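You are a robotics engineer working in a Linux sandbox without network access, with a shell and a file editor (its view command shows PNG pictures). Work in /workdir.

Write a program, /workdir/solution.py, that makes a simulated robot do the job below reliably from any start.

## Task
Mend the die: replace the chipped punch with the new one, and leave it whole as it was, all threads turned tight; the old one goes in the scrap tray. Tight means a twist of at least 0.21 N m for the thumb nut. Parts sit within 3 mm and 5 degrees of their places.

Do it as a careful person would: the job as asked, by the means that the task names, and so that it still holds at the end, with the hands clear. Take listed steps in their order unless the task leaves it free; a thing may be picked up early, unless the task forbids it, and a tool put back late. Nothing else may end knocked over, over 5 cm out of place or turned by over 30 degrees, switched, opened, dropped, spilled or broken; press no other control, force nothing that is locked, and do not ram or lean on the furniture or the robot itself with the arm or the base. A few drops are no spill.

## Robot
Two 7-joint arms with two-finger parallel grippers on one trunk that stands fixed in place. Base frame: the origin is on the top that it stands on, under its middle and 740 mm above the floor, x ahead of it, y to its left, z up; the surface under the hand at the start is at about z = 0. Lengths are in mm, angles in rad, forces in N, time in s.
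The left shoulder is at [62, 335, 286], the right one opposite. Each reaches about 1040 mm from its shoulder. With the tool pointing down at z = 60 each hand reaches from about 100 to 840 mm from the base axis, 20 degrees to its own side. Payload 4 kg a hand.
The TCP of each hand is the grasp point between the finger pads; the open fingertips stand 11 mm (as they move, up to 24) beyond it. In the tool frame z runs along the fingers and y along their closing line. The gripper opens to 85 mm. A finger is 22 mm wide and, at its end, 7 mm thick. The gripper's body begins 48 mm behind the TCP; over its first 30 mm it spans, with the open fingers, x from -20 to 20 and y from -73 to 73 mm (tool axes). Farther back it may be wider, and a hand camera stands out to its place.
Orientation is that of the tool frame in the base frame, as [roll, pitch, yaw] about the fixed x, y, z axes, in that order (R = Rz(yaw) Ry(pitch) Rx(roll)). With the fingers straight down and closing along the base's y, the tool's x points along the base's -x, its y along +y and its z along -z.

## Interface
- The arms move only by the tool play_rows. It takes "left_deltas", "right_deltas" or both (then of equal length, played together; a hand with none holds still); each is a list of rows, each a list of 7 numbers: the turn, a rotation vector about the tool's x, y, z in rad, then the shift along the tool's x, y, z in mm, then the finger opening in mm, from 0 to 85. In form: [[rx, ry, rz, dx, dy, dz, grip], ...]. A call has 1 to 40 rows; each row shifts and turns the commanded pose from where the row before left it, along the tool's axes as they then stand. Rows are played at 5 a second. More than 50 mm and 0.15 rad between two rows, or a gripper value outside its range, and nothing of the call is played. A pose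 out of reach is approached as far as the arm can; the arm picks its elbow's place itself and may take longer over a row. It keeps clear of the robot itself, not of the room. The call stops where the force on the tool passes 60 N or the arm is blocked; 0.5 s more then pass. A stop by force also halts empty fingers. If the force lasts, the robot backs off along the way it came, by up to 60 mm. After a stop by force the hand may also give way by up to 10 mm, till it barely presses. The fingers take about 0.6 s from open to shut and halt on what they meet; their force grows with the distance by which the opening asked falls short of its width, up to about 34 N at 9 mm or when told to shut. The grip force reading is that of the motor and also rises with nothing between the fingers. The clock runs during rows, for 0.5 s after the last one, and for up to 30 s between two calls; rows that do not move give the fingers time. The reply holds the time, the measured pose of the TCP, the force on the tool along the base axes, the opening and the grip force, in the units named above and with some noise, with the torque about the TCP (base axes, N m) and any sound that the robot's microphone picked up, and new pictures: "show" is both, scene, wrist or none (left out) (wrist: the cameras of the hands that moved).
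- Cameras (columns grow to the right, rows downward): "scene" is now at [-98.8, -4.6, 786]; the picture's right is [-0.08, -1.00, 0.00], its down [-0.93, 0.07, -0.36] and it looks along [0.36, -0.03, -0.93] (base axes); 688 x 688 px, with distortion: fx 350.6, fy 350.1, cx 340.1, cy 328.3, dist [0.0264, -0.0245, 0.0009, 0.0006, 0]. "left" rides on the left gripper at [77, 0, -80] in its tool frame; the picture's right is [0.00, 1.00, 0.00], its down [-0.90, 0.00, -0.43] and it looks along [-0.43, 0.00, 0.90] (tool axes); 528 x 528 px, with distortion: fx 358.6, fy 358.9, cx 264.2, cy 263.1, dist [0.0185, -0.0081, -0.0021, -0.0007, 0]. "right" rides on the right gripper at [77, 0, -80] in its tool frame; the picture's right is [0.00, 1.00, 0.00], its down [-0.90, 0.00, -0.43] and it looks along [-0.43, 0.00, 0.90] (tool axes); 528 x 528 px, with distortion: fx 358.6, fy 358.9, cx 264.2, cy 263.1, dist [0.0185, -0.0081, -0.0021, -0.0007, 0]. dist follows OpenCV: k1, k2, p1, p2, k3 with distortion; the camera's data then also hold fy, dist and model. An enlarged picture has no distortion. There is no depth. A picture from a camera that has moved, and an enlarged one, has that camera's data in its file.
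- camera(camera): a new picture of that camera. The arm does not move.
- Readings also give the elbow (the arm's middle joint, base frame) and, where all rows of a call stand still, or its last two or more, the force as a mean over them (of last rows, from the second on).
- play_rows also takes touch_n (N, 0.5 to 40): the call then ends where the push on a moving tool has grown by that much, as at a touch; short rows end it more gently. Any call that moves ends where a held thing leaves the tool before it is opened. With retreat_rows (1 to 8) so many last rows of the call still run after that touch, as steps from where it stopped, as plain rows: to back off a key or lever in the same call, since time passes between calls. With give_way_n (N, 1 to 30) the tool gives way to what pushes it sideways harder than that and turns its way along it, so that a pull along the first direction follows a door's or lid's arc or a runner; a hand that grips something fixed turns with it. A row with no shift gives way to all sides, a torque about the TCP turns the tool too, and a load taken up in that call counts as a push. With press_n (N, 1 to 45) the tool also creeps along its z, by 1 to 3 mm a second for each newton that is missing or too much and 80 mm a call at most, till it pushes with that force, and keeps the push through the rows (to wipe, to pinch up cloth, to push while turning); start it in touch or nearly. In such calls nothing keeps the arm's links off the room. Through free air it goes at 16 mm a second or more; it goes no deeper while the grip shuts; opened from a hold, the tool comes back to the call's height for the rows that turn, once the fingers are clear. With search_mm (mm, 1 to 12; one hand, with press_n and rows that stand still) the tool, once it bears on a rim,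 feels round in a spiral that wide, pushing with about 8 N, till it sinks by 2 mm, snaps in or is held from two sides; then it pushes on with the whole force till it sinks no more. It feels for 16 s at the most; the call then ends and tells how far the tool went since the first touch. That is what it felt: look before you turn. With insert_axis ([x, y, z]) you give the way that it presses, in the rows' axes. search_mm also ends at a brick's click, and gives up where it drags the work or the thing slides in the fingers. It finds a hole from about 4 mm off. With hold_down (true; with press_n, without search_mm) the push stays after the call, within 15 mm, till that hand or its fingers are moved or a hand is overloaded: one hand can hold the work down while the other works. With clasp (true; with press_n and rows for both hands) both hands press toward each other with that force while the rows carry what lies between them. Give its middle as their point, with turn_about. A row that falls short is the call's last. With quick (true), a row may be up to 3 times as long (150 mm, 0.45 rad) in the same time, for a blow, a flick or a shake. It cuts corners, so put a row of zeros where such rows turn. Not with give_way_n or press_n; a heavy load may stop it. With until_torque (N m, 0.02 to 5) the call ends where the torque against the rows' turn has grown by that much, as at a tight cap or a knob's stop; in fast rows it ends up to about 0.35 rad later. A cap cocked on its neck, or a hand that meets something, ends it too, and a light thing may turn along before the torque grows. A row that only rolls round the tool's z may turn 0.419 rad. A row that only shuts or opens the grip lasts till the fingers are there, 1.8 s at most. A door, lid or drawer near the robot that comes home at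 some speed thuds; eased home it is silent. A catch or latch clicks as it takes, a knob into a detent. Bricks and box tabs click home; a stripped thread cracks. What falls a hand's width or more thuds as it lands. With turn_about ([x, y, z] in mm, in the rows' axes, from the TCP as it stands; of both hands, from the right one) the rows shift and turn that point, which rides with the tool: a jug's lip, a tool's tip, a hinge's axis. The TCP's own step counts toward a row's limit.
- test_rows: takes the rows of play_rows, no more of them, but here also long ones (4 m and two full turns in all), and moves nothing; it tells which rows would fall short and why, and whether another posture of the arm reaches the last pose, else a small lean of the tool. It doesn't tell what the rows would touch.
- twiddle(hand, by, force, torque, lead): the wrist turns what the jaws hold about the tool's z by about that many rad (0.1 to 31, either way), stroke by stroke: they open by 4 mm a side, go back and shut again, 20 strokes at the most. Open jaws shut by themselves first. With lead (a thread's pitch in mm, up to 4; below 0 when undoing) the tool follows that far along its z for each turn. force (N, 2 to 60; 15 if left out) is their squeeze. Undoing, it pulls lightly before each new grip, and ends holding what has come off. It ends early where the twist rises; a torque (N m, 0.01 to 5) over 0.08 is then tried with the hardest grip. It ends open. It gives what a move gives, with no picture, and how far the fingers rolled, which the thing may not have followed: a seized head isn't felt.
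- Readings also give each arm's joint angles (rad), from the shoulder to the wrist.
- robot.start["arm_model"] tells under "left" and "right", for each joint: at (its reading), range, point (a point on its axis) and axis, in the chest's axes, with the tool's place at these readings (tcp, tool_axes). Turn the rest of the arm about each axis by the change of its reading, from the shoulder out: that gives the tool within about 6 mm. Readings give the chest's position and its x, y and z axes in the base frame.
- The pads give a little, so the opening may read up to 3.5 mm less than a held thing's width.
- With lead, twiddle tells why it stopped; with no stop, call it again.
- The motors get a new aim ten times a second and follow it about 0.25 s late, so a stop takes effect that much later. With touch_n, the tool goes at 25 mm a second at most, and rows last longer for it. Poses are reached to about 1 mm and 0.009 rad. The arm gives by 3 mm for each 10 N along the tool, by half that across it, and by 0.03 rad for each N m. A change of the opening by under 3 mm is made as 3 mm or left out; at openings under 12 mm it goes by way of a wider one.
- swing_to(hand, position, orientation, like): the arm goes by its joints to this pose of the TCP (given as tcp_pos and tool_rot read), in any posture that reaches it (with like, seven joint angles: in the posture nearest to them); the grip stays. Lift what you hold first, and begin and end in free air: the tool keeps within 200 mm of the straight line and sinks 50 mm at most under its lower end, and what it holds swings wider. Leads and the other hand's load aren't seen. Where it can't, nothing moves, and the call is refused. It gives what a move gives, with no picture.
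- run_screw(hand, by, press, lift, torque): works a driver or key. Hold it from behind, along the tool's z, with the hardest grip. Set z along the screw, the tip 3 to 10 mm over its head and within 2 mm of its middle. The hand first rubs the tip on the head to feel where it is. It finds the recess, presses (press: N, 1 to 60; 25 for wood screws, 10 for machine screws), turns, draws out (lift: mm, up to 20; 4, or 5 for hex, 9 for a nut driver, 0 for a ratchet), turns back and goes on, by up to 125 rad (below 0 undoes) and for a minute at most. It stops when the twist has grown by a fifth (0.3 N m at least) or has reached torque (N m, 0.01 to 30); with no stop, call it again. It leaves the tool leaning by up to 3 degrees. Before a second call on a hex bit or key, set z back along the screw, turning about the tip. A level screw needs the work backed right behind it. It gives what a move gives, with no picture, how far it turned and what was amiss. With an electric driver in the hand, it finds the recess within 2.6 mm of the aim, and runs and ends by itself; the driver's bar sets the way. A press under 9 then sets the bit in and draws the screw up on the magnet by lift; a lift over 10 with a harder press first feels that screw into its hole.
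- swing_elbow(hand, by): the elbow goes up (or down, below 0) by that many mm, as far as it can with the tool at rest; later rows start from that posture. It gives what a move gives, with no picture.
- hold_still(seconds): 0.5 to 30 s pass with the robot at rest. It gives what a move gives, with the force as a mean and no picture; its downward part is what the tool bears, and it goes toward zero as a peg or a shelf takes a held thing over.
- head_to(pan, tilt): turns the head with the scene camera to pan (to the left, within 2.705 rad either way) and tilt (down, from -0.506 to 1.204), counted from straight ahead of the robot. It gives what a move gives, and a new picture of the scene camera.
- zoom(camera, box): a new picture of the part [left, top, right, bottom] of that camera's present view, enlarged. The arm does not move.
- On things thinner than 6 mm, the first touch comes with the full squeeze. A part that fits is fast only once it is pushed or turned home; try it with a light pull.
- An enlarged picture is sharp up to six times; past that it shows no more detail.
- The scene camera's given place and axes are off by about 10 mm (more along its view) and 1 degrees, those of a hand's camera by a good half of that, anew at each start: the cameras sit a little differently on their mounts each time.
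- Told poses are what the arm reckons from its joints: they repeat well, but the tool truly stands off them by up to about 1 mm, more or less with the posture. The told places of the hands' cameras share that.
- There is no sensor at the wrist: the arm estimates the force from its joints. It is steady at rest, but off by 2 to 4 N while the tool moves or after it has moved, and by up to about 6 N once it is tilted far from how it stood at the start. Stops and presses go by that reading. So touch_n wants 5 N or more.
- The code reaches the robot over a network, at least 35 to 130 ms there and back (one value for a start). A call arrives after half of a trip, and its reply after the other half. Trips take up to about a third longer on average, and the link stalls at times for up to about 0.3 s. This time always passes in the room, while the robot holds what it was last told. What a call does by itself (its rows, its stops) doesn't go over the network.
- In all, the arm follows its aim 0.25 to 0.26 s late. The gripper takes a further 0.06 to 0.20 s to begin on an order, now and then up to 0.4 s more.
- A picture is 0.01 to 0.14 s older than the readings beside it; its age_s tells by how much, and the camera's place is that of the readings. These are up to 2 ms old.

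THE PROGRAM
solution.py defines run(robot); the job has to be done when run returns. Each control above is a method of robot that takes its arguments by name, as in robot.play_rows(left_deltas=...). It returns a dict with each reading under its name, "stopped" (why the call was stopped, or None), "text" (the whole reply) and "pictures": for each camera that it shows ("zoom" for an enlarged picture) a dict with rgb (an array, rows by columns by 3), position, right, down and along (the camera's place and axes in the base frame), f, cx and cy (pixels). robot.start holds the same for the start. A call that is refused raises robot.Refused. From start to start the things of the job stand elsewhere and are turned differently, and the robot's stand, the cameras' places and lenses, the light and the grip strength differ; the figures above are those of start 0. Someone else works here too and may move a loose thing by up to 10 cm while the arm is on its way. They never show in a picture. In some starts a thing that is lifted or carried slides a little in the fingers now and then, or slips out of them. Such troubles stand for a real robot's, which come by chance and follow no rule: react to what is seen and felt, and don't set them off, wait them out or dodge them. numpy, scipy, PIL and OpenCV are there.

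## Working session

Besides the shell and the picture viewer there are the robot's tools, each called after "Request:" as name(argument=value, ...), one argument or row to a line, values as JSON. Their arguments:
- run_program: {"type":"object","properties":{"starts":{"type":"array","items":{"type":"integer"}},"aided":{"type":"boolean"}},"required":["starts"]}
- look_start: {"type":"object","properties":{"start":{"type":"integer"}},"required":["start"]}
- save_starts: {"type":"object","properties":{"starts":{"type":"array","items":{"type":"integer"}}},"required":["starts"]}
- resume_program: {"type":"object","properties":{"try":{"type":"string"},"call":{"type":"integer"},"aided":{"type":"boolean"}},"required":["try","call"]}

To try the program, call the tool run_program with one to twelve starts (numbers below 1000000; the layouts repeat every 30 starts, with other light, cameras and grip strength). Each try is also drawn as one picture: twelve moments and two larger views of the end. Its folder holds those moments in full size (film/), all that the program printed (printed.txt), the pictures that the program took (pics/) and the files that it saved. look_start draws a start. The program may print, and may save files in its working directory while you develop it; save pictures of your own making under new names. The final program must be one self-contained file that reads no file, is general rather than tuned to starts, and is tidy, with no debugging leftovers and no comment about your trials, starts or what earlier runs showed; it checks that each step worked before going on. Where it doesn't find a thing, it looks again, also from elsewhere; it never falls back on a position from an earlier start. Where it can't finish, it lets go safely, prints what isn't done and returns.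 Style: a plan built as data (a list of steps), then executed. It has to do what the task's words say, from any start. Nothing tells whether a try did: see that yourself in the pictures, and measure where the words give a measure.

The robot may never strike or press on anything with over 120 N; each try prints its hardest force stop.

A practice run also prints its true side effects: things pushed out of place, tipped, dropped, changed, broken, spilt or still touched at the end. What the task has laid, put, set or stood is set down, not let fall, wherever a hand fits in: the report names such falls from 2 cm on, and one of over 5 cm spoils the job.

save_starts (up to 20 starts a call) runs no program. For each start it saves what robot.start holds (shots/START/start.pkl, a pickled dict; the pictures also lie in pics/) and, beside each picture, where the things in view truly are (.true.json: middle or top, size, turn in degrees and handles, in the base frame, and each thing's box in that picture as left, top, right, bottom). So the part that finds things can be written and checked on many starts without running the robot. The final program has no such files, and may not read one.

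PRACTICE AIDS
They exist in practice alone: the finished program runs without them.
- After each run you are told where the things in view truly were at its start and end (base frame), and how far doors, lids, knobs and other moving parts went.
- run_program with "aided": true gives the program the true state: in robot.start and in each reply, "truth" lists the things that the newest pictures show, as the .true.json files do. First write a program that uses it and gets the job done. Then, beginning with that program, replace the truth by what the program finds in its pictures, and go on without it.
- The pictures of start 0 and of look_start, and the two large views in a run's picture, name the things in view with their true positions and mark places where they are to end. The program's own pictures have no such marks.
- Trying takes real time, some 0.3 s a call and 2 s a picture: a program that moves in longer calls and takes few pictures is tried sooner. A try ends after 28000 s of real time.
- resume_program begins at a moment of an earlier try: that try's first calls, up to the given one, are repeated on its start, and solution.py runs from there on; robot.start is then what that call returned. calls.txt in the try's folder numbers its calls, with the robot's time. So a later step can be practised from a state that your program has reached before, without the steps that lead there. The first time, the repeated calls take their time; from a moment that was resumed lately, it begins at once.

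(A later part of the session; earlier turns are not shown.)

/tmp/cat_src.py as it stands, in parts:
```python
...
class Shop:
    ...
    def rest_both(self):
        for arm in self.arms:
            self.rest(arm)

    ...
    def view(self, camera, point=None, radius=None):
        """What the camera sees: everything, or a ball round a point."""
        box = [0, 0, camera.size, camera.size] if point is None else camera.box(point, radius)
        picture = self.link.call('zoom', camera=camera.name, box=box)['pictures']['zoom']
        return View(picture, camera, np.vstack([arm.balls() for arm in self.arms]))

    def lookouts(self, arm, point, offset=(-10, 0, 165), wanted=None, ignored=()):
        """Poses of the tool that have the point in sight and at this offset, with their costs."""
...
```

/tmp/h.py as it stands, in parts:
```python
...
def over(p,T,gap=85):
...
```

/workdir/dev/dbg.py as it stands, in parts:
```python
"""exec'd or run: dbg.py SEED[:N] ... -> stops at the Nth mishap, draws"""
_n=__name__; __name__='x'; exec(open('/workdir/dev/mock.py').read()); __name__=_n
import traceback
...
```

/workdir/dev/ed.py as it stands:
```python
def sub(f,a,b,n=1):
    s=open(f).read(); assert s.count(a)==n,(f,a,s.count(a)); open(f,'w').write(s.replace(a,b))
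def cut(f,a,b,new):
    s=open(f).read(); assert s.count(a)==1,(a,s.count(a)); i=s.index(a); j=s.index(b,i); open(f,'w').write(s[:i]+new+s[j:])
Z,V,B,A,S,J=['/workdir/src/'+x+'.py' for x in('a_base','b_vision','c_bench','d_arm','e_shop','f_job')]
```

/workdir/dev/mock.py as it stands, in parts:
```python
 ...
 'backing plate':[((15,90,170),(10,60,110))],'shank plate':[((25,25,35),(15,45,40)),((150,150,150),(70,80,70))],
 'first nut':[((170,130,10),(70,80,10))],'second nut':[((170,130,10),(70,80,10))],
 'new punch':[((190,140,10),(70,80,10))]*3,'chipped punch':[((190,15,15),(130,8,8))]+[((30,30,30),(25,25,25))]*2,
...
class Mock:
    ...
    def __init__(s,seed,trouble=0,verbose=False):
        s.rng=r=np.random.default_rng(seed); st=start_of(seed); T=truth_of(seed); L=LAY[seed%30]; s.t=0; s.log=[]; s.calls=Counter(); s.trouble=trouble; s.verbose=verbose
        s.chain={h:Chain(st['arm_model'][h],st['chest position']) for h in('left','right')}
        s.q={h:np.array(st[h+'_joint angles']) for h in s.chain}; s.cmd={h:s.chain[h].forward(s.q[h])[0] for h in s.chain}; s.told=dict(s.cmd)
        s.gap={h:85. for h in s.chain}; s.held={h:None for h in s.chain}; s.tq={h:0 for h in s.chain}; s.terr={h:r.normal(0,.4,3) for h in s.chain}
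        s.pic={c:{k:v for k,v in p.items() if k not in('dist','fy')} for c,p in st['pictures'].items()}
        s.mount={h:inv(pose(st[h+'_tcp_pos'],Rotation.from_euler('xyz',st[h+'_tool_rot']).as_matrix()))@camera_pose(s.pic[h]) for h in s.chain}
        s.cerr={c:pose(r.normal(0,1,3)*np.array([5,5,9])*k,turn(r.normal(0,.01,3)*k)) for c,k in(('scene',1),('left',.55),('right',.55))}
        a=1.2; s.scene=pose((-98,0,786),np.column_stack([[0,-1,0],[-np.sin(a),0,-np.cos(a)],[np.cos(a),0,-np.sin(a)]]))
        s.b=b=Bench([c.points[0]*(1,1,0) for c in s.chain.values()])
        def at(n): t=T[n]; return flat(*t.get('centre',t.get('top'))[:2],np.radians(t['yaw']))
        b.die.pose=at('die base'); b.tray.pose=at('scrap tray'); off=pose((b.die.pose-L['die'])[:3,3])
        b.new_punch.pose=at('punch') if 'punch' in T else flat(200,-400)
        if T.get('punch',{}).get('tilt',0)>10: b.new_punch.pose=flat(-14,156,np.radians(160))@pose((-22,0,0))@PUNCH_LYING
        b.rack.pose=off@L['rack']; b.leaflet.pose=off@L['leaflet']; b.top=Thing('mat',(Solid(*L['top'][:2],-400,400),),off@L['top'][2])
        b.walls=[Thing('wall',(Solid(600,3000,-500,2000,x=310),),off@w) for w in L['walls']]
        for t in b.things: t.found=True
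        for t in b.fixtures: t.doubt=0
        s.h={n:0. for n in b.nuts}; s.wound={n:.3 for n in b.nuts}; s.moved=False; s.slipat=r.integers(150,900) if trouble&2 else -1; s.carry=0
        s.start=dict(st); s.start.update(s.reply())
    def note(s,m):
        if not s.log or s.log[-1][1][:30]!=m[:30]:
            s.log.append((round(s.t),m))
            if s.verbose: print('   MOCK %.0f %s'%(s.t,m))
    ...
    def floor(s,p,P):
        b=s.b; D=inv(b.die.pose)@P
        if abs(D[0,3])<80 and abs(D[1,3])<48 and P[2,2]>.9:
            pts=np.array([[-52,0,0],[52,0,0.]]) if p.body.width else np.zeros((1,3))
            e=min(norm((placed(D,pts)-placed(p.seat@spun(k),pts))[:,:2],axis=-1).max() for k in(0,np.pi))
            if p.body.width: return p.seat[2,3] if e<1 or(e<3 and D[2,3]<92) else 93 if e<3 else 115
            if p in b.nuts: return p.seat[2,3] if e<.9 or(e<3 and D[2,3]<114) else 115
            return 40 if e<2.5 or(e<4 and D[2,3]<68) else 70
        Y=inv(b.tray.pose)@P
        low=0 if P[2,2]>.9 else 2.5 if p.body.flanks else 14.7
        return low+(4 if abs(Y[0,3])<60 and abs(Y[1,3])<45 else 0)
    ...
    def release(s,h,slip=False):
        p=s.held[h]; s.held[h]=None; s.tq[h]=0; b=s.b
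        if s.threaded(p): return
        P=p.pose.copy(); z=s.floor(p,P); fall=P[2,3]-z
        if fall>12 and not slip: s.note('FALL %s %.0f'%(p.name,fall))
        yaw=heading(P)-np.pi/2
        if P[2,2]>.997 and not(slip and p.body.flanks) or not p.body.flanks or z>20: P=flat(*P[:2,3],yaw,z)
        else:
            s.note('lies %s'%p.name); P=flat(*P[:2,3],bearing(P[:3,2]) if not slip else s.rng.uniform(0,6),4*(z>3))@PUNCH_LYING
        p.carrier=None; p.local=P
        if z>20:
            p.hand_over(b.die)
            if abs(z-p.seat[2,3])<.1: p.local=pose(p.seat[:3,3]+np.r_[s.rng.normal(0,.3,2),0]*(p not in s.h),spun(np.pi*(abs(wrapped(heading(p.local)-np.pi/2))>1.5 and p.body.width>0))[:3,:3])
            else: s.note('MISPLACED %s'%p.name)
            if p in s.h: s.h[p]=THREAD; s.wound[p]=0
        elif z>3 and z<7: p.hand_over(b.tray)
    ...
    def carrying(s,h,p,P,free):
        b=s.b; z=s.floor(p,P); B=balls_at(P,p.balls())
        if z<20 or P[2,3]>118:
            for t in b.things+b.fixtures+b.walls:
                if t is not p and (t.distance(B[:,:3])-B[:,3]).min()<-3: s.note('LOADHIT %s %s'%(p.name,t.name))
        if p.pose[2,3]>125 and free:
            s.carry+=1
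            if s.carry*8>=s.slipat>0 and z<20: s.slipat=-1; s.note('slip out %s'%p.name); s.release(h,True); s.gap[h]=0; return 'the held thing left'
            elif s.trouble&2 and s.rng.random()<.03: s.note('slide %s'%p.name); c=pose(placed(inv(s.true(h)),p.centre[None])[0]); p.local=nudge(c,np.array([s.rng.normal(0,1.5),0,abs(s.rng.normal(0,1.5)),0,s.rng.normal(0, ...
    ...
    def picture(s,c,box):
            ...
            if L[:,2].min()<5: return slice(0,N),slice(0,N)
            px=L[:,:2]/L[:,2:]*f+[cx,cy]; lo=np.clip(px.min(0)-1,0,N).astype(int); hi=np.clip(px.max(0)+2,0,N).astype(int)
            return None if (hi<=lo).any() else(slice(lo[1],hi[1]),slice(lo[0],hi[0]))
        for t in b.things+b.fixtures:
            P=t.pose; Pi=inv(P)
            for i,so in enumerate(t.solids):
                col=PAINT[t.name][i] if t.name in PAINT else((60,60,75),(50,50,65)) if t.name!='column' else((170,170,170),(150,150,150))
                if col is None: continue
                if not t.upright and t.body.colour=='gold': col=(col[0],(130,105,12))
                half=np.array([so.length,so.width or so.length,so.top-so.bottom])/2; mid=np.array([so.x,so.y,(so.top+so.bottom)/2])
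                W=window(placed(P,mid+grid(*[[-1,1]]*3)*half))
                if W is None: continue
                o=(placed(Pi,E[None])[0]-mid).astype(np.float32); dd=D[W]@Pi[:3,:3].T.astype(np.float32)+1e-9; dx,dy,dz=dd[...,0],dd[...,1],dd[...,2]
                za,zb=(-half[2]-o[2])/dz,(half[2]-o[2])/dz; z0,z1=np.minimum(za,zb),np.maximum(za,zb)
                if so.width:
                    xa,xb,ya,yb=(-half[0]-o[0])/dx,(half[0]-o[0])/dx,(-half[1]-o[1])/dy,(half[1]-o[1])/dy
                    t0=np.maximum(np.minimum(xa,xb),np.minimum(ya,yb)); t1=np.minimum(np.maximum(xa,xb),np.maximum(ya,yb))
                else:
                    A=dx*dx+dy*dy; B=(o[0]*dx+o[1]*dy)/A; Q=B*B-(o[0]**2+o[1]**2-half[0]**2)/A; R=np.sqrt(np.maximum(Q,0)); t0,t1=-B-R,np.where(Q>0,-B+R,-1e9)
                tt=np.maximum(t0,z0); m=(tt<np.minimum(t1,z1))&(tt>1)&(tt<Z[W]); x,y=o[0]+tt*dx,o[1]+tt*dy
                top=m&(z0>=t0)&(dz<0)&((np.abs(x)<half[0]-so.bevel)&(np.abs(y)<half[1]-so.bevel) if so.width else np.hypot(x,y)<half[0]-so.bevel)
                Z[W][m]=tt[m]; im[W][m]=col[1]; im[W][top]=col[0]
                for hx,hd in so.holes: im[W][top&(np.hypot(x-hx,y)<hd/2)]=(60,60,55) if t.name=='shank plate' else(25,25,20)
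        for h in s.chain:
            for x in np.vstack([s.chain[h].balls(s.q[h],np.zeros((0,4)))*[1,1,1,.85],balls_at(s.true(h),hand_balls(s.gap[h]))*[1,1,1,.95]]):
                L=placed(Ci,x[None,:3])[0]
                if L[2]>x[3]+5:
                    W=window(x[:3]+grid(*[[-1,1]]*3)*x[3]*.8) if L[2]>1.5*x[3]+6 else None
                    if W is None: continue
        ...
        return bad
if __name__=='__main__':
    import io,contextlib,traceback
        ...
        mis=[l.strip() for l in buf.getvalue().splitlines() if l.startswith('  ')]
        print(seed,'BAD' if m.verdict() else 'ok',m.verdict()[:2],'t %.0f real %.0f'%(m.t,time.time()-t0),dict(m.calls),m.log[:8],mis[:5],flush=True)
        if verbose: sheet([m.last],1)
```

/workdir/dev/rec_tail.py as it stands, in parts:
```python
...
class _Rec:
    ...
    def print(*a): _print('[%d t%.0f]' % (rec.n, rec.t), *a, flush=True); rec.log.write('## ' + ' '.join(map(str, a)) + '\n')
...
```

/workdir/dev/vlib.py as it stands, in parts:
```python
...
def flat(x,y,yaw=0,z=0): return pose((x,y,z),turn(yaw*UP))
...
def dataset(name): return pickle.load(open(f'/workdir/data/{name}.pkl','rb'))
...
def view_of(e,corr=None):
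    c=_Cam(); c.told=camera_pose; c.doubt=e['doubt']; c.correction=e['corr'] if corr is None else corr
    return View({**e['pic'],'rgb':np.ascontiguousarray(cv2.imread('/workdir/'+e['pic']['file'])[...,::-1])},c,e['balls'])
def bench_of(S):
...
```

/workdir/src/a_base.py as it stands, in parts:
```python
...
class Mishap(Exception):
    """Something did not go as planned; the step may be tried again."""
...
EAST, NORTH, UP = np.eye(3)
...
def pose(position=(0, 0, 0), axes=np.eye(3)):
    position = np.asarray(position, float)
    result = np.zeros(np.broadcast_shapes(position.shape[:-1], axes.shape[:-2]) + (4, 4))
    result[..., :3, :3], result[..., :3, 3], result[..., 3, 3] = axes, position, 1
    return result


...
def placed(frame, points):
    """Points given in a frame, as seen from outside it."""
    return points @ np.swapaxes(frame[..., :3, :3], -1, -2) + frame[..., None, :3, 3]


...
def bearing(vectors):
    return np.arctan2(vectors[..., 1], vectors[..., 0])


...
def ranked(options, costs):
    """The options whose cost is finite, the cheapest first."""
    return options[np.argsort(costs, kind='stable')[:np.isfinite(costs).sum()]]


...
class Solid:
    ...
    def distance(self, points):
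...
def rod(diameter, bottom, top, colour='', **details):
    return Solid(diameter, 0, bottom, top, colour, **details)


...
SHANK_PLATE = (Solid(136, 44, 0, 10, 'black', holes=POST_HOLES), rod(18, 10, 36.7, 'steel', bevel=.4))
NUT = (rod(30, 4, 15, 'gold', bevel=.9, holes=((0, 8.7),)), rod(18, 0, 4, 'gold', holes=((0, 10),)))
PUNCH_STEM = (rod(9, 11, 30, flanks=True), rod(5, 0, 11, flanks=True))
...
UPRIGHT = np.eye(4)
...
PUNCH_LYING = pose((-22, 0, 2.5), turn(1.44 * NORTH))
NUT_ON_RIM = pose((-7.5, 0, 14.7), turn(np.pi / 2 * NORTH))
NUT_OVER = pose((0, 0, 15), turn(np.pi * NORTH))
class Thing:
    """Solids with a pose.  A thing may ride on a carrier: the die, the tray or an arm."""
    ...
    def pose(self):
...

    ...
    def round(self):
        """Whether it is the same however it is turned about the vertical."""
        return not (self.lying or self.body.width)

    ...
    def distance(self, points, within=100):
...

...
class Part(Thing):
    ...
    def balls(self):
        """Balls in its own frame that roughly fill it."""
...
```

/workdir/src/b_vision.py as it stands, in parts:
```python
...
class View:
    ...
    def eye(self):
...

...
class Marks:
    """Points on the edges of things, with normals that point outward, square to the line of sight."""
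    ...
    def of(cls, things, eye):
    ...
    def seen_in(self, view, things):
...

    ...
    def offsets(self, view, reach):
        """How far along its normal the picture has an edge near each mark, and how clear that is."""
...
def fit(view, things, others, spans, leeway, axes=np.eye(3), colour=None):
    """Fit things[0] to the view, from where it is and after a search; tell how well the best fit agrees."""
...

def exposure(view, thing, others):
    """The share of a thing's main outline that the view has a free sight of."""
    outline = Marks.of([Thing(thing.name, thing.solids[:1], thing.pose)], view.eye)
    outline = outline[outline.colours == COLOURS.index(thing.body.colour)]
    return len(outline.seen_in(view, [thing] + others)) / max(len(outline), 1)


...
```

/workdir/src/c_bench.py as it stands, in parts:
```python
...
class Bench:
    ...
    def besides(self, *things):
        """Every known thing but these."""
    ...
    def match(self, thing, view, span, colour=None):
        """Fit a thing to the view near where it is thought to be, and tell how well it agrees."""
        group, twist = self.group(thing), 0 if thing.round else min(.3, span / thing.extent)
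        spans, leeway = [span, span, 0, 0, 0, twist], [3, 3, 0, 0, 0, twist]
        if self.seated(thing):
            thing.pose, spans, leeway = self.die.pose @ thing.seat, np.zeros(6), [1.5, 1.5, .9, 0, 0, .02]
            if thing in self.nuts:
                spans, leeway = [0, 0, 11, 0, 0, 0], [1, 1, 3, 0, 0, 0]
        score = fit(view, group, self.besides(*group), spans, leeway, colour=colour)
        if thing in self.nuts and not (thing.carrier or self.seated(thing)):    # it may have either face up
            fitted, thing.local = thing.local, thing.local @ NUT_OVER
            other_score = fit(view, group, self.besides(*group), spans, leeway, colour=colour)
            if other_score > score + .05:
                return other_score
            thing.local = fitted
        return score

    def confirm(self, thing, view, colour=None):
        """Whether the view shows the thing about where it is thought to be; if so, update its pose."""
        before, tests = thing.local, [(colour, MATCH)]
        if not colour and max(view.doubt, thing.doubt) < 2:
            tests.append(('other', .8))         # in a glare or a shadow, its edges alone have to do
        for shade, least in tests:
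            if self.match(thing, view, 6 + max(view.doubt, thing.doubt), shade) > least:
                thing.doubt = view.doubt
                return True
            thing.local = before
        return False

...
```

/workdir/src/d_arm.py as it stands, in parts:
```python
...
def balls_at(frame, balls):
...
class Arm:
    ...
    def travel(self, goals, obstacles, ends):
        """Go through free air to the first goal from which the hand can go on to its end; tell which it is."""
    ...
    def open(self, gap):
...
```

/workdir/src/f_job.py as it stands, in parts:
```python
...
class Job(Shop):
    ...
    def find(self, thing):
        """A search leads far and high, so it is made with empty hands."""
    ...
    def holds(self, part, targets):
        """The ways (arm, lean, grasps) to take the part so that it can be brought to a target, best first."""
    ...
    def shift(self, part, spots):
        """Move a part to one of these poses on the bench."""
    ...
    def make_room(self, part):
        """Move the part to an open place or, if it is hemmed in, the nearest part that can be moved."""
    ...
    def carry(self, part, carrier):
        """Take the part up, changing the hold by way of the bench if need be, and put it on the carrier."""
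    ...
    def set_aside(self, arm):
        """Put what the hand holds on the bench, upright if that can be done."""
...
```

```bash
cd /workdir && export OMP_NUM_THREADS=1 OPENBLAS_NUM_THREADS=1; cat > /tmp/e2.py <<'E'
exec(open('/workdir/dev/ed.py').read())
M='/workdir/dev/mock.py'
sub(M,"'first nut':[((170,130,10),(70,80,10))],'second nut':[((170,130,10),(70,80,10))],","'first nut':[((170,130,10),(70,80,10))]*2,'second nut':[((170,130,10),(70,80,10))]*2,")
sub(M,"@pose((-22,0,0))@PUNCH_LYING","@PUNCH_LYING")
sub(M,"low=0 if P[2,2]>.9 else 2.5","low=0 if P[2,2]>.9 else 15 if P[2,2]<-.9 else 2.5")
cut(M,"        if P[2,2]>.997 and not(slip","        p.carrier=None; p.local=P","""        if slip and s.trouble&4:
            for _ in range(300):
                post=p.postures[s.rng.choice([0,0,1,2,2])] if p in b.nuts else p.postures[-1]
                k=.2 if p.body.width else 1
                Q=flat(*(P[:2,3]+s.rng.normal(0,40*k+_/3,2)),yaw+s.rng.normal(0,3*k))@post; B=balls_at(Q,p.balls())
                if min((t.distance(B[:,:3])-B[:,3]).min() for t in b.things+b.fixtures+b.walls if t is not p)>1 and b.top.distance(B[:,:3]).max()<0: break
            P=Q; z=0; s.note('lands %s z%.1f at %s'%(p.name,P[2,2],P[:2,3].round()))
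        elif p in b.nuts and P[2,2]<.9:
            c=placed(P,np.array([[0,0,7.5]]))[0]; z=0
            P=flat(*c[:2],yaw)@NUT_OVER if P[2,2]<-.7 else flat(*c[:2],bearing(P[:3,2]))@NUT_ON_RIM
        elif P[2,2]>.997 and not(slip and p.body.flanks) or not p.body.flanks or z>20: P=flat(*P[:2,3],yaw,z)
        else:
            s.note('lies %s'%p.name); P=flat(*P[:2,3],bearing(P[:3,2]) if not slip else s.rng.uniform(0,6),4*(z>3))@pose((22,0,0))@PUNCH_LYING
""")
sub(M,"s.slipat=-1; s.note('slip out","s.slipat=s.carry*8+s.rng.integers(150,700) if s.trouble&4 else -1; s.note('slip out")
sub(M,"top=m&(z0>=t0)&(dz<0)&(","top=m&(z0>=t0)&((dz<0)|(t in b.nuts))&(")
sub(M,"if not t.upright and t.body.colour","if t.lying and t.body.colour")
sub(M,"s.slipat=r.integers(150,900) if trouble&2 else -1","s.slipat=r.integers(150,900) if trouble&6 else -1")
sub(M,"m.log[:8],mis[:5]","[x for x in m.log if x[1][:4] not in('slip','slid','bloc')][:12],list(Counter(mis).items())[:9]")
E
python /tmp/e2.py; cat dev/all.sh; cat > dev/t16.py <<'E'
"""flip discrimination on all harvested views of nuts on the bench"""
exec(open('/workdir/dev/vlib.py').read())
import multiprocessing as mp
def one(run):
    out=[]
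    for e in dataset(run):
        if e['cam']=='scene' or e['doubt']>2: continue
        fn=e['fn'].split('<')
        for nm in('first nut','second nut'):
            a=e['after']['things'][nm]
            if not a['known'] or a['carrier'] or a['doubt']>2: continue
            if fn[0]=='locate' and e['who']!=nm or fn[0]=='check_hold': continue
            b=bench_of(e['after']); t=b[nm]; v=view_of(e); o=b.besides(t)
            if t.lying or exposure(v,t,o)<.6: continue
            col='other' if 'straddle' in fn else None
            P=t.local; sc=[]
            for F in(np.eye(4),NUT_OVER):
                t.local=P@F; sc.append(fit(v,[t],o,[7,7,0,0,0,0],[3,3,0,0,0,0],colour=col))
            out.append((run,e['n'],fn[0]+'<'+fn[1],*sc))
    return out
R=sum(mp.Pool(2).map(one,sys.argv[1:],1),[])
import collections; S=collections.defaultdict(list)
for r in R: S[r[2]].append(r[3]-r[4])
for k,x in S.items(): print(k,len(x),np.percentile(x,[0,2,10,50]))
for r in sorted(R,key=lambda r:r[3]-r[4])[:25]: print(*r[:3],'%.2f %.2f'%r[3:])
E
timeout 570 python dev/t16.py $(ls data | grep -E '^02[0-3]' | sed 's/.pkl//')
```

```text
#!/bin/bash
# usage: all.sh OUT flags seeds...
export OMP_NUM_THREADS=1 OPENBLAS_NUM_THREADS=1; cd /workdir; out=$1; fl=$2; shift 2
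printf '%s\n' "$@" | xargs -P2 -I{} python3 dev/mock.py {} $fl > $out 2>&1
locate<put 31 [0.32 0.32 0.41 0.49]
look_below<put 25 [0.4  0.41 0.44 0.49]
locate<hover 31 [0.09 0.19 0.35 0.44]
locate<straddle 33 [-0.13 -0.1   0.42  0.52]
sweep<searches 9 [-0.03  0.04  0.3   0.46]
inspect<verify 9 [-0.27 -0.21  0.03  0.47]
locate<inspect 1 [0.1 0.1 0.1 0.1]
023_start197 589 inspect<verify 0.73 1.00
023_start197 596 locate<straddle 0.70 0.83
023_start197 595 locate<straddle 0.72 0.80
023_start197 585 sweep<searches 0.85 0.88
020_start138 491 locate<straddle 0.00 0.00
023_start197 593 locate<hover 0.96 0.87
023_start197 588 locate<inspect 0.96 0.86
020_start127 576 inspect<verify 0.67 0.56
020_start141 504 locate<hover 1.00 0.74
020_start120 626 locate<hover 1.00 0.72
020_start141 248 locate<put 1.00 0.68
020_start141 160 locate<put 1.00 0.68
020_start141 469 inspect<verify 0.79 0.45
020_start141 650 locate<hover 1.00 0.65
023_start197 570 locate<hover 1.00 0.63
023_start197 585 sweep<searches 1.00 0.62
020_start131 675 locate<hover 1.00 0.61
021_start173 894 locate<hover 1.00 0.61
020_start141 237 look_below<put 1.00 0.60
021_start173 238 locate<put 1.00 0.60
020_start145 668 locate<hover 1.00 0.60
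020_start131 140 locate<put 1.00 0.59
021_start173 567 locate<hover 1.00 0.59
020_start131 480 locate<hover 1.00 0.59
020_start145 473 locate<hover 1.00 0.58
```

```bash
cd /workdir && export OMP_NUM_THREADS=1 OPENBLAS_NUM_THREADS=1; cat > /tmp/e3.py <<'E'
exec(open('/workdir/dev/ed.py').read())
sub(Z,"rod(18, 0, 4, 'gold', holes=((0, 10),)))","rod(18, 0, 4, 'gold', flanks=True))")
T='/workdir/dev/t16.py'
sub(T,"sc.append(fit(v,[t],o,[7,7,0,0,0,0],[3,3,0,0,0,0],colour=col))","""sc.append(fit(v,[t],o,[7,7,0,0,0,0],[3,3,0,0,0,0],colour=col))
            mk=Marks.of([Thing('',t.solids[1:],t.pose)],v.eye).seen_in(v,[t]+o)
            if len(mk)<5: continue
            mi,cl=mk.offsets(v,1.); sc+=[len(mk),((abs(mi)<.7)&(cl>.2)).mean(),((abs(mi)<.7)*cl).mean()]""")
sub(T,"S[r[2]].append(r[3]-r[4])","S[r[2]].append(-r[7])")
sub(T,"key=lambda r:r[3]-r[4])[:25]: print(*r[:3],'%.2f %.2f'%r[3:])","key=lambda r:-r[7])[:22]: print(*r[:3],'%.2f %.2f n%d %.2f %.2f'%r[3:])")
E
python /tmp/e3.py; timeout 570 python dev/t16.py $(ls data | grep -E '^0(1[6-9]|2[0-3])' | sed 's/.pkl//')
```

```text
locate<put 121 [-0.25 -0.23 -0.16 -0.03]
look_below<put 117 [-0.66 -0.43 -0.31 -0.03]
locate<hover 117 [-0.63 -0.18 -0.14 -0.02]
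locate<straddle 118 [-0.68 -0.33 -0.17 -0.04]
sweep<searches 114 [-0.59 -0.47 -0.31 -0.04]
locate<inspect 7 [-0.72 -0.63 -0.29 -0.  ]
inspect<verify 45 [-0.74 -0.33 -0.18 -0.03]
023_start197 589 inspect<verify 0.73 0.96 n60 0.97 0.74
023_start197 588 locate<inspect 0.96 0.84 n60 0.80 0.72
023_start197 596 locate<straddle 0.70 0.85 n58 0.76 0.68
018_start71 279 look_below<put 0.57 0.44 n60 0.72 0.66
023_start197 593 locate<hover 0.96 0.77 n60 0.68 0.63
023_start197 585 sweep<searches 0.85 0.83 n61 0.74 0.59
023_start197 595 locate<straddle 0.72 0.74 n58 0.67 0.56
019_start101 941 sweep<searches 1.00 0.37 n42 0.50 0.48
019_start101 411 sweep<searches 1.00 0.26 n59 0.51 0.47
019_start101 690 sweep<searches 1.00 0.21 n55 0.47 0.47
019_start101 439 sweep<searches 1.00 0.24 n55 0.47 0.47
019_start111 256 look_below<put 0.53 0.17 n52 0.46 0.46
020_start131 219 look_below<put 1.00 0.25 n60 0.47 0.44
019_start101 789 sweep<searches 1.00 0.27 n59 0.44 0.44
018_start60 304 look_below<put 0.40 0.25 n60 0.42 0.42
016_start56 345 look_below<put 1.00 0.28 n59 0.44 0.41
019_start111 292 look_below<put 0.77 0.30 n59 0.41 0.41
019_start115 338 look_below<put 0.75 0.33 n36 0.42 0.40
018_start81 683 locate<straddle 1.00 0.77 n58 0.72 0.38
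019_start101 266 sweep<searches 1.00 0.31 n60 0.47 0.37
019_start111 225 look_below<put 1.00 0.29 n60 0.45 0.36
016_start48 779 sweep<searches 0.42 0.21 n60 0.35 0.36
```

```bash
cd /workdir && export OMP_NUM_THREADS=1 OPENBLAS_NUM_THREADS=1; cat > /tmp/e4.py <<'E'
exec(open('/workdir/dev/ed.py').read())
cut(B,"        score = fit(view, group, self.besides(*group), spans, leeway, colour=colour)\n        if thing in self.nuts","    def confirm(","""        elif thing in self.nuts and thing.carrier is None:
            return fit_either_way(view, thing, self.besides(thing), spans, leeway, colour)
        return fit(view, group, self.besides(*group), spans, leeway, colour=colour)

""")
sub(V,"def exposure(view",'''def fit_either_way(view, nut, others, spans, leeway, colour):
    """Fit a loose nut as it is and turned over.  Which is right shows in how clearly its collar is seen."""
    fits = []
    for change in (UPRIGHT, NUT_OVER):
        nut.local = nut.local @ change
        score, collar = fit(view, [nut], others, spans, leeway, colour=colour), .4      # for one that is hidden
        marks = Marks.of([Thing('collar', nut.solids[1:], nut.pose)], view.eye).seen_in(view, [nut] + others)
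        if len(marks) > 8:
            miss, clearness = marks.offsets(view, 1)
            collar = np.mean((np.abs(miss) < .7) * clearness)
        fits.append((score * collar, score, nut.local))
    _, score, nut.local = max(fits, key=lambda each: each[0])
    return score


def exposure(view''')
E
python /tmp/e4.py; cat > dev/flip_tail.py <<'E'

# ---- DEV FLIP TEST
def _turn(job, nut, posture):
    job.find(nut)
    if nut.carrier in job.arms:
        job.set_aside(nut.carrier)
    if nut.posture is not posture:
        spots = job.bench.spots(nut, spacing=8, wanted=100) @ posture
        if not job.holds(nut, spots):
            job.make_room(nut)
            raise Mishap('made room')
        job.shift(nut, spots)
    print('now', nut.pose[:3, 3].round(1), nut.pose[:3, 2].round(2))
def _rim(job, nut): _turn(job, nut, NUT_ON_RIM)
def _over(job, nut):
    job.find(nut)
    if nut.upright: _turn(job, nut, NUT_ON_RIM)
    _turn(job, nut, NUT_OVER)
def _views(job, nut):
    job.find(nut); arm = job.arms[0]
    for k in range(5):
        try: job.travel(arm, ranked(*job.lookouts(arm, nut.centre + 15 * UP, wanted=k * .9)))
        except NoWay: continue
        job.view(arm.camera, nut.centre, nut.extent + 14); job.view(arm.camera)
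    job.rest_both(); job.view(job.head, nut.centre, 260)
def _right(job, nut):
    job.find(nut)
    if nut.carrier in job.arms: job.set_aside(nut.carrier)
    if not nut.upright: job.carry(nut, None)
    print('now', nut.pose[:3, 3].round(1), nut.pose[:3, 2].round(2))
PLAN = PLAN[:2] + PLAN[4:5] + [(f.__name__, f, 'first nut') for f in (_rim, _views, _over, _views, _right)] + PLAN[-1:]
E
cat > dev/mocktail.py <<'E'
"""mocktail.py tail.py seeds -tN -v"""
import sys
tail=sys.argv.pop(1); s=open('/workdir/dev/mock.py').read(); i=s.index("if __name__=='__main__'")
exec(s[:i]); exec(open(tail).read()); exec(s[i:])
E
(python dev/mocktail.py dev/flip_tail.py 0 -v > /tmp/a.txt 2>&1 & python dev/mocktail.py dev/flip_tail.py 17 -v > /tmp/b.txt 2>&1; wait); cat /tmp/a.txt /tmp/b.txt | cut -c1-300
```

```text
look round
take stock of the bench
unscrew the first nut
_rim
   MOCK 276 touch bench
now [ 73.2 116.3  14.7] [0.87 0.49 0.  ]
_views
_over
  made room
  made room
  made room
  made room
  made room
  made room
now [ 81.3 120.8  15. ] [ 0.  0. -1.]
_views
_right
   MOCK 824 touch new punch
  the first nut does not go down
  the first nut does not go down
  the first nut does not go down
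   MOCK 888 FALL second nut 13
now [319.2 -21.3   0. ] [ 0. -0.  1.]
take the hands away
The die is mended.
0 BAD ['new punch', 'second nut'] t 924 real 121 {'zoom': 144, 'swing': 125, 'test': 65, 'play': 251} [(276, 'touch bench'), (824, 'touch new punch'), (888, 'FALL second nut 13')] []
look round
take stock of the bench
unscrew the first nut
_rim
  the left arm finds no way there
  the left arm finds no way there
now [ 314.5 -194.5   14.7] [ 0.71 -0.7   0.  ]
_views
_over
   MOCK 460 touch bench
  the first nut has moved
  the first nut has moved
now [ 320.4 -200.    15. ] [-0.  0. -1.]
_views
_right
now [ 260.  -159.9   -0. ] [-0.  0.  1.]
take the hands away
The die is mended.
17 BAD ['new punch', 'first nut'] t 630 real 105 {'zoom': 84, 'swing': 68, 'test': 39, 'play': 167} [(460, 'touch bench')] []
```

```bash
cd /workdir && sed -i 's/PLAN\[:2\] + PLAN\[4:5\]/PLAN[:5]/' dev/flip_tail.py && cat src/[a-z]_*.py dev/flip_tail.py dev/rec_tail.py > solution.py && python -m py_compile solution.py
```

```text
(no output)
```

Request:
run_program(
  starts=[210,227,215,211],
  aided=true,
)

```text
start 210: the program ran to its end; ended at 912 s after 547 calls; force stops 0; side effects: none; picture: runs/024_start210/film.png
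truly, at the start (base frame, mm): die base middle [202.0, 14.0, 57.0], turned -140.0 degrees; punch plate middle [202.0, 14.0, 65.0], turned -140.0 degrees; punch middle [230.0, -116.0, 22.0], turned 126.0 degrees; backing plate middle [202.0, 14.0, 79.0], turned -140.0 degrees; shank plate middle [202.0, 14.0, 106.0], turned -140.0 degrees; thumb nut middle [242.0, 47.0, 105.0], turned -140.0 degrees; thumb nut middle [162.0, -19.0, 105.0], turned -140.0 degrees; scrap tray top [123.0, -172.0, 4.0], turned -17.0 degrees; leaflet middle [510.0, -52.0, 133.0], turned -104.0 degrees
truly, at the end (base frame, mm): die base middle [202.0, 14.0, 57.0], turned -140.0 degrees; die spring middle [162.0, -19.0, 40.0], turned -140.0 degrees; punch plate middle [202.0, 14.0, 65.0], turned -140.0 degrees; punch middle [230.0, -116.0, 22.0], turned 126.0 degrees; backing plate middle [202.0, 14.0, 79.0], turned -140.0 degrees; shank plate middle [202.0, 14.0, 106.0], turned -140.0 degrees; thumb nut middle [242.0, 47.0, 105.0], turned -140.0 degrees; thumb nut middle [297.0, 97.0, 8.0], turned 106.0 degrees; scrap tray top [123.0, -172.0, 4.0], turned -17.0 degrees
[0 t0] look round
[11 t25] take stock of the bench
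[37 t72] find the scrap tray
[37 t72] find the new punch
[55 t94] unscrew the first nut
[148 t272] _rim
[181 t325] now [ 76.1 112.5  14.7] [ 0.86  0.51 -0.  ]
[181 t325] _views
[191 t343] _over
[225 t397]   made room
[259 t442]   made room
[290 t486]   made room
[346 t567]   made room
[366 t596]   the right arm was stopped: stopped in row 6 (right hand): the held thing left the tool; the commanded pose is now the measured one
[404 t655] now [282.8 210.3  14.7] [ 0.5  -0.87 -0.  ]
[434 t706] now [283.4 198.6  15. ] [-0. -0. -1.]
[434 t706] _views
[467 t756] _right
[543 t901] now [297.7  96.9   0. ] [0. 0. 1.]
[543 t901] take the hands away
[547 t912] The die is mended.

start 227: the program ran to its end; ended at 684 s after 392 calls; force stops 0; side effects: none; picture: runs/024_start227/film.png
truly, at the start (base frame, mm): die base middle [136.0, -165.0, 57.0], turned -56.0 degrees; punch plate middle [136.0, -165.0, 65.0], turned -56.0 degrees; punch middle [511.0, -358.0, 22.0], turned -105.0 degrees; backing plate middle [136.0, -165.0, 79.0], turned -56.0 degrees; shank plate middle [136.0, -165.0, 106.0], turned -56.0 degrees; thumb nut middle [107.0, -122.0, 105.0], turned -56.0 degrees; thumb nut middle [165.0, -208.0, 105.0], turned -56.0 degrees; scrap tray top [327.0, -562.0, 4.0], turned -84.0 degrees; scrap tray middle [327.0, -562.0, 13.0], turned -84.0 degrees; leaflet middle [380.0, -3.0, 133.0], turned -25.0 degrees
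truly, at the end (base frame, mm): die base middle [136.0, -165.0, 57.0], turned -56.0 degrees; die spring middle [165.0, -208.0, 40.0], turned -56.0 degrees; punch plate middle [136.0, -165.0, 65.0], turned -56.0 degrees; punch middle [511.0, -358.0, 22.0], turned -105.0 degrees; backing plate middle [136.0, -165.0, 79.0], turned -56.0 degrees; shank plate middle [136.0, -165.0, 106.0], turned -56.0 degrees; thumb nut middle [216.0, -120.0, 8.0], turned 0.0 degrees; thumb nut middle [165.0, -208.0, 105.0], turned -56.0 degrees; scrap tray top [327.0, -562.0, 4.0], turned -84.0 degrees; leaflet middle [380.0, -3.0, 133.0], turned -25.0 degrees
[0 t0] look round
[9 t22] take stock of the bench
[31 t65] find the scrap tray
[31 t65] find the new punch
[48 t83] unscrew the first nut
[153 t274] _rim
[185 t328] now [ 273.5 -404.8   14.7] [ 0.71  0.71 -0.  ]
[185 t328] _views
[190 t336] _over
[253 t430]   made room
[288 t492] now [ 239.4 -400.    15. ] [ 0.  0. -1.]
[288 t492] _views
[321 t551] _right
[387 t672] now [ 217.7 -119.8   -0. ] [-0.  0.  1.]
[387 t672] take the hands away
[392 t684] The die is mended.

start 215: the program ran to its end; ended at 893 s after 542 calls; force stops 0; side effects: none; picture: runs/024_start215/film.png
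truly, at the start (base frame, mm): die base middle [190.0, 197.0, 57.0], turned -65.0 degrees; die spring middle [212.0, 150.0, 40.0], turned -65.0 degrees; punch plate middle [190.0, 197.0, 65.0], turned -65.0 degrees; punch middle [149.0, -24.0, 22.0], turned 157.0 degrees; backing plate middle [190.0, 197.0, 79.0], turned -65.0 degrees; shank plate middle [190.0, 197.0, 106.0], turned -65.0 degrees; thumb nut middle [168.0, 245.0, 105.0], turned -65.0 degrees; thumb nut middle [212.0, 150.0, 105.0], turned -65.0 degrees; scrap tray top [35.0, -167.0, 4.0], turned -100.0 degrees; leaflet middle [463.0, 223.0, 133.0], turned -77.0 degrees
truly, at the end (base frame, mm): die base middle [189.0, 197.0, 57.0], turned -65.0 degrees; punch plate middle [189.0, 197.0, 65.0], turned -65.0 degrees; punch middle [149.0, -24.0, 22.0], turned 157.0 degrees; backing plate middle [189.0, 197.0, 79.0], turned -65.0 degrees; shank plate middle [189.0, 197.0, 106.0], turned -65.0 degrees; thumb nut middle [221.0, 80.0, 8.0], turned 104.0 degrees; thumb nut middle [211.0, 150.0, 105.0], turned -65.0 degrees; scrap tray top [35.0, -167.0, 4.0], turned -100.0 degrees
[0 t0] look round
[11 t24] take stock of the bench
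[44 t87] find the scrap tray
[44 t87] find the new punch
[63 t110] unscrew the first nut
[300 t503]   the first nut does not come off
[314 t515]   neither hand gets at the first nut
[328 t528]   neither hand gets at the first nut
[381 t602] _rim
[410 t650] now [ 400.2 -111.5   14.7] [ 0.52 -0.85 -0.  ]
[410 t650] _views
[415 t662] _over
[445 t717] now [ 399.2 -119.9   15. ] [-0.  0. -1.]
[445 t717] _views
[475 t763] _right
[537 t881] now [220.8  79.4  -0. ] [0. 0. 1.]
[537 t881] take the hands away
[542 t893] The die is mended.

start 211: the program ran to its end; ended at 501 s after 267 calls; force stops 0; side effects: none; picture: runs/024_start211/film.png
truly, at the start (base frame, mm): die base middle [207.0, -202.0, 57.0], turned -90.0 degrees; punch plate middle [207.0, -202.0, 65.0], turned -90.0 degrees; punch middle [284.0, -321.0, 22.0], turned -177.0 degrees; backing plate middle [207.0, -202.0, 79.0], turned -90.0 degrees; shank plate middle [207.0, -202.0, 106.0], turned -90.0 degrees; thumb nut middle [207.0, -150.0, 105.0], turned -90.0 degrees; thumb nut middle [206.0, -254.0, 105.0], turned -90.0 degrees; scrap tray top [344.0, -570.0, 4.0], turned -32.0 degrees; leaflet middle [448.0, -91.0, 133.0], turned -49.0 degrees; scrap tray middle [344.0, -570.0, 13.0], turned -32.0 degrees
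truly, at the end (base frame, mm): 
[0 t0] look round
[9 t23] take stock of the bench
[31 t70] find the scrap tray
[31 t70] find the new punch
[47 t89] unscrew the first nut
[136 t265] _rim
[167 t318] now [ 236.6 -447.3   14.7] [ 0.7   0.71 -0.  ]
[167 t318] _views
[172 t327] _over
[229 t427] now [ 318.9 -201.1   15. ] [ 0. -0. -1.]
[229 t427] _views
[258 t472] _right
[263 t490]   the first nut has moved
[264 t491] now [ 318.4 -200.8   -0. ] [-0.  0.  1.]
[264 t491] take the hands away
[267 t500] The die is mended.
```

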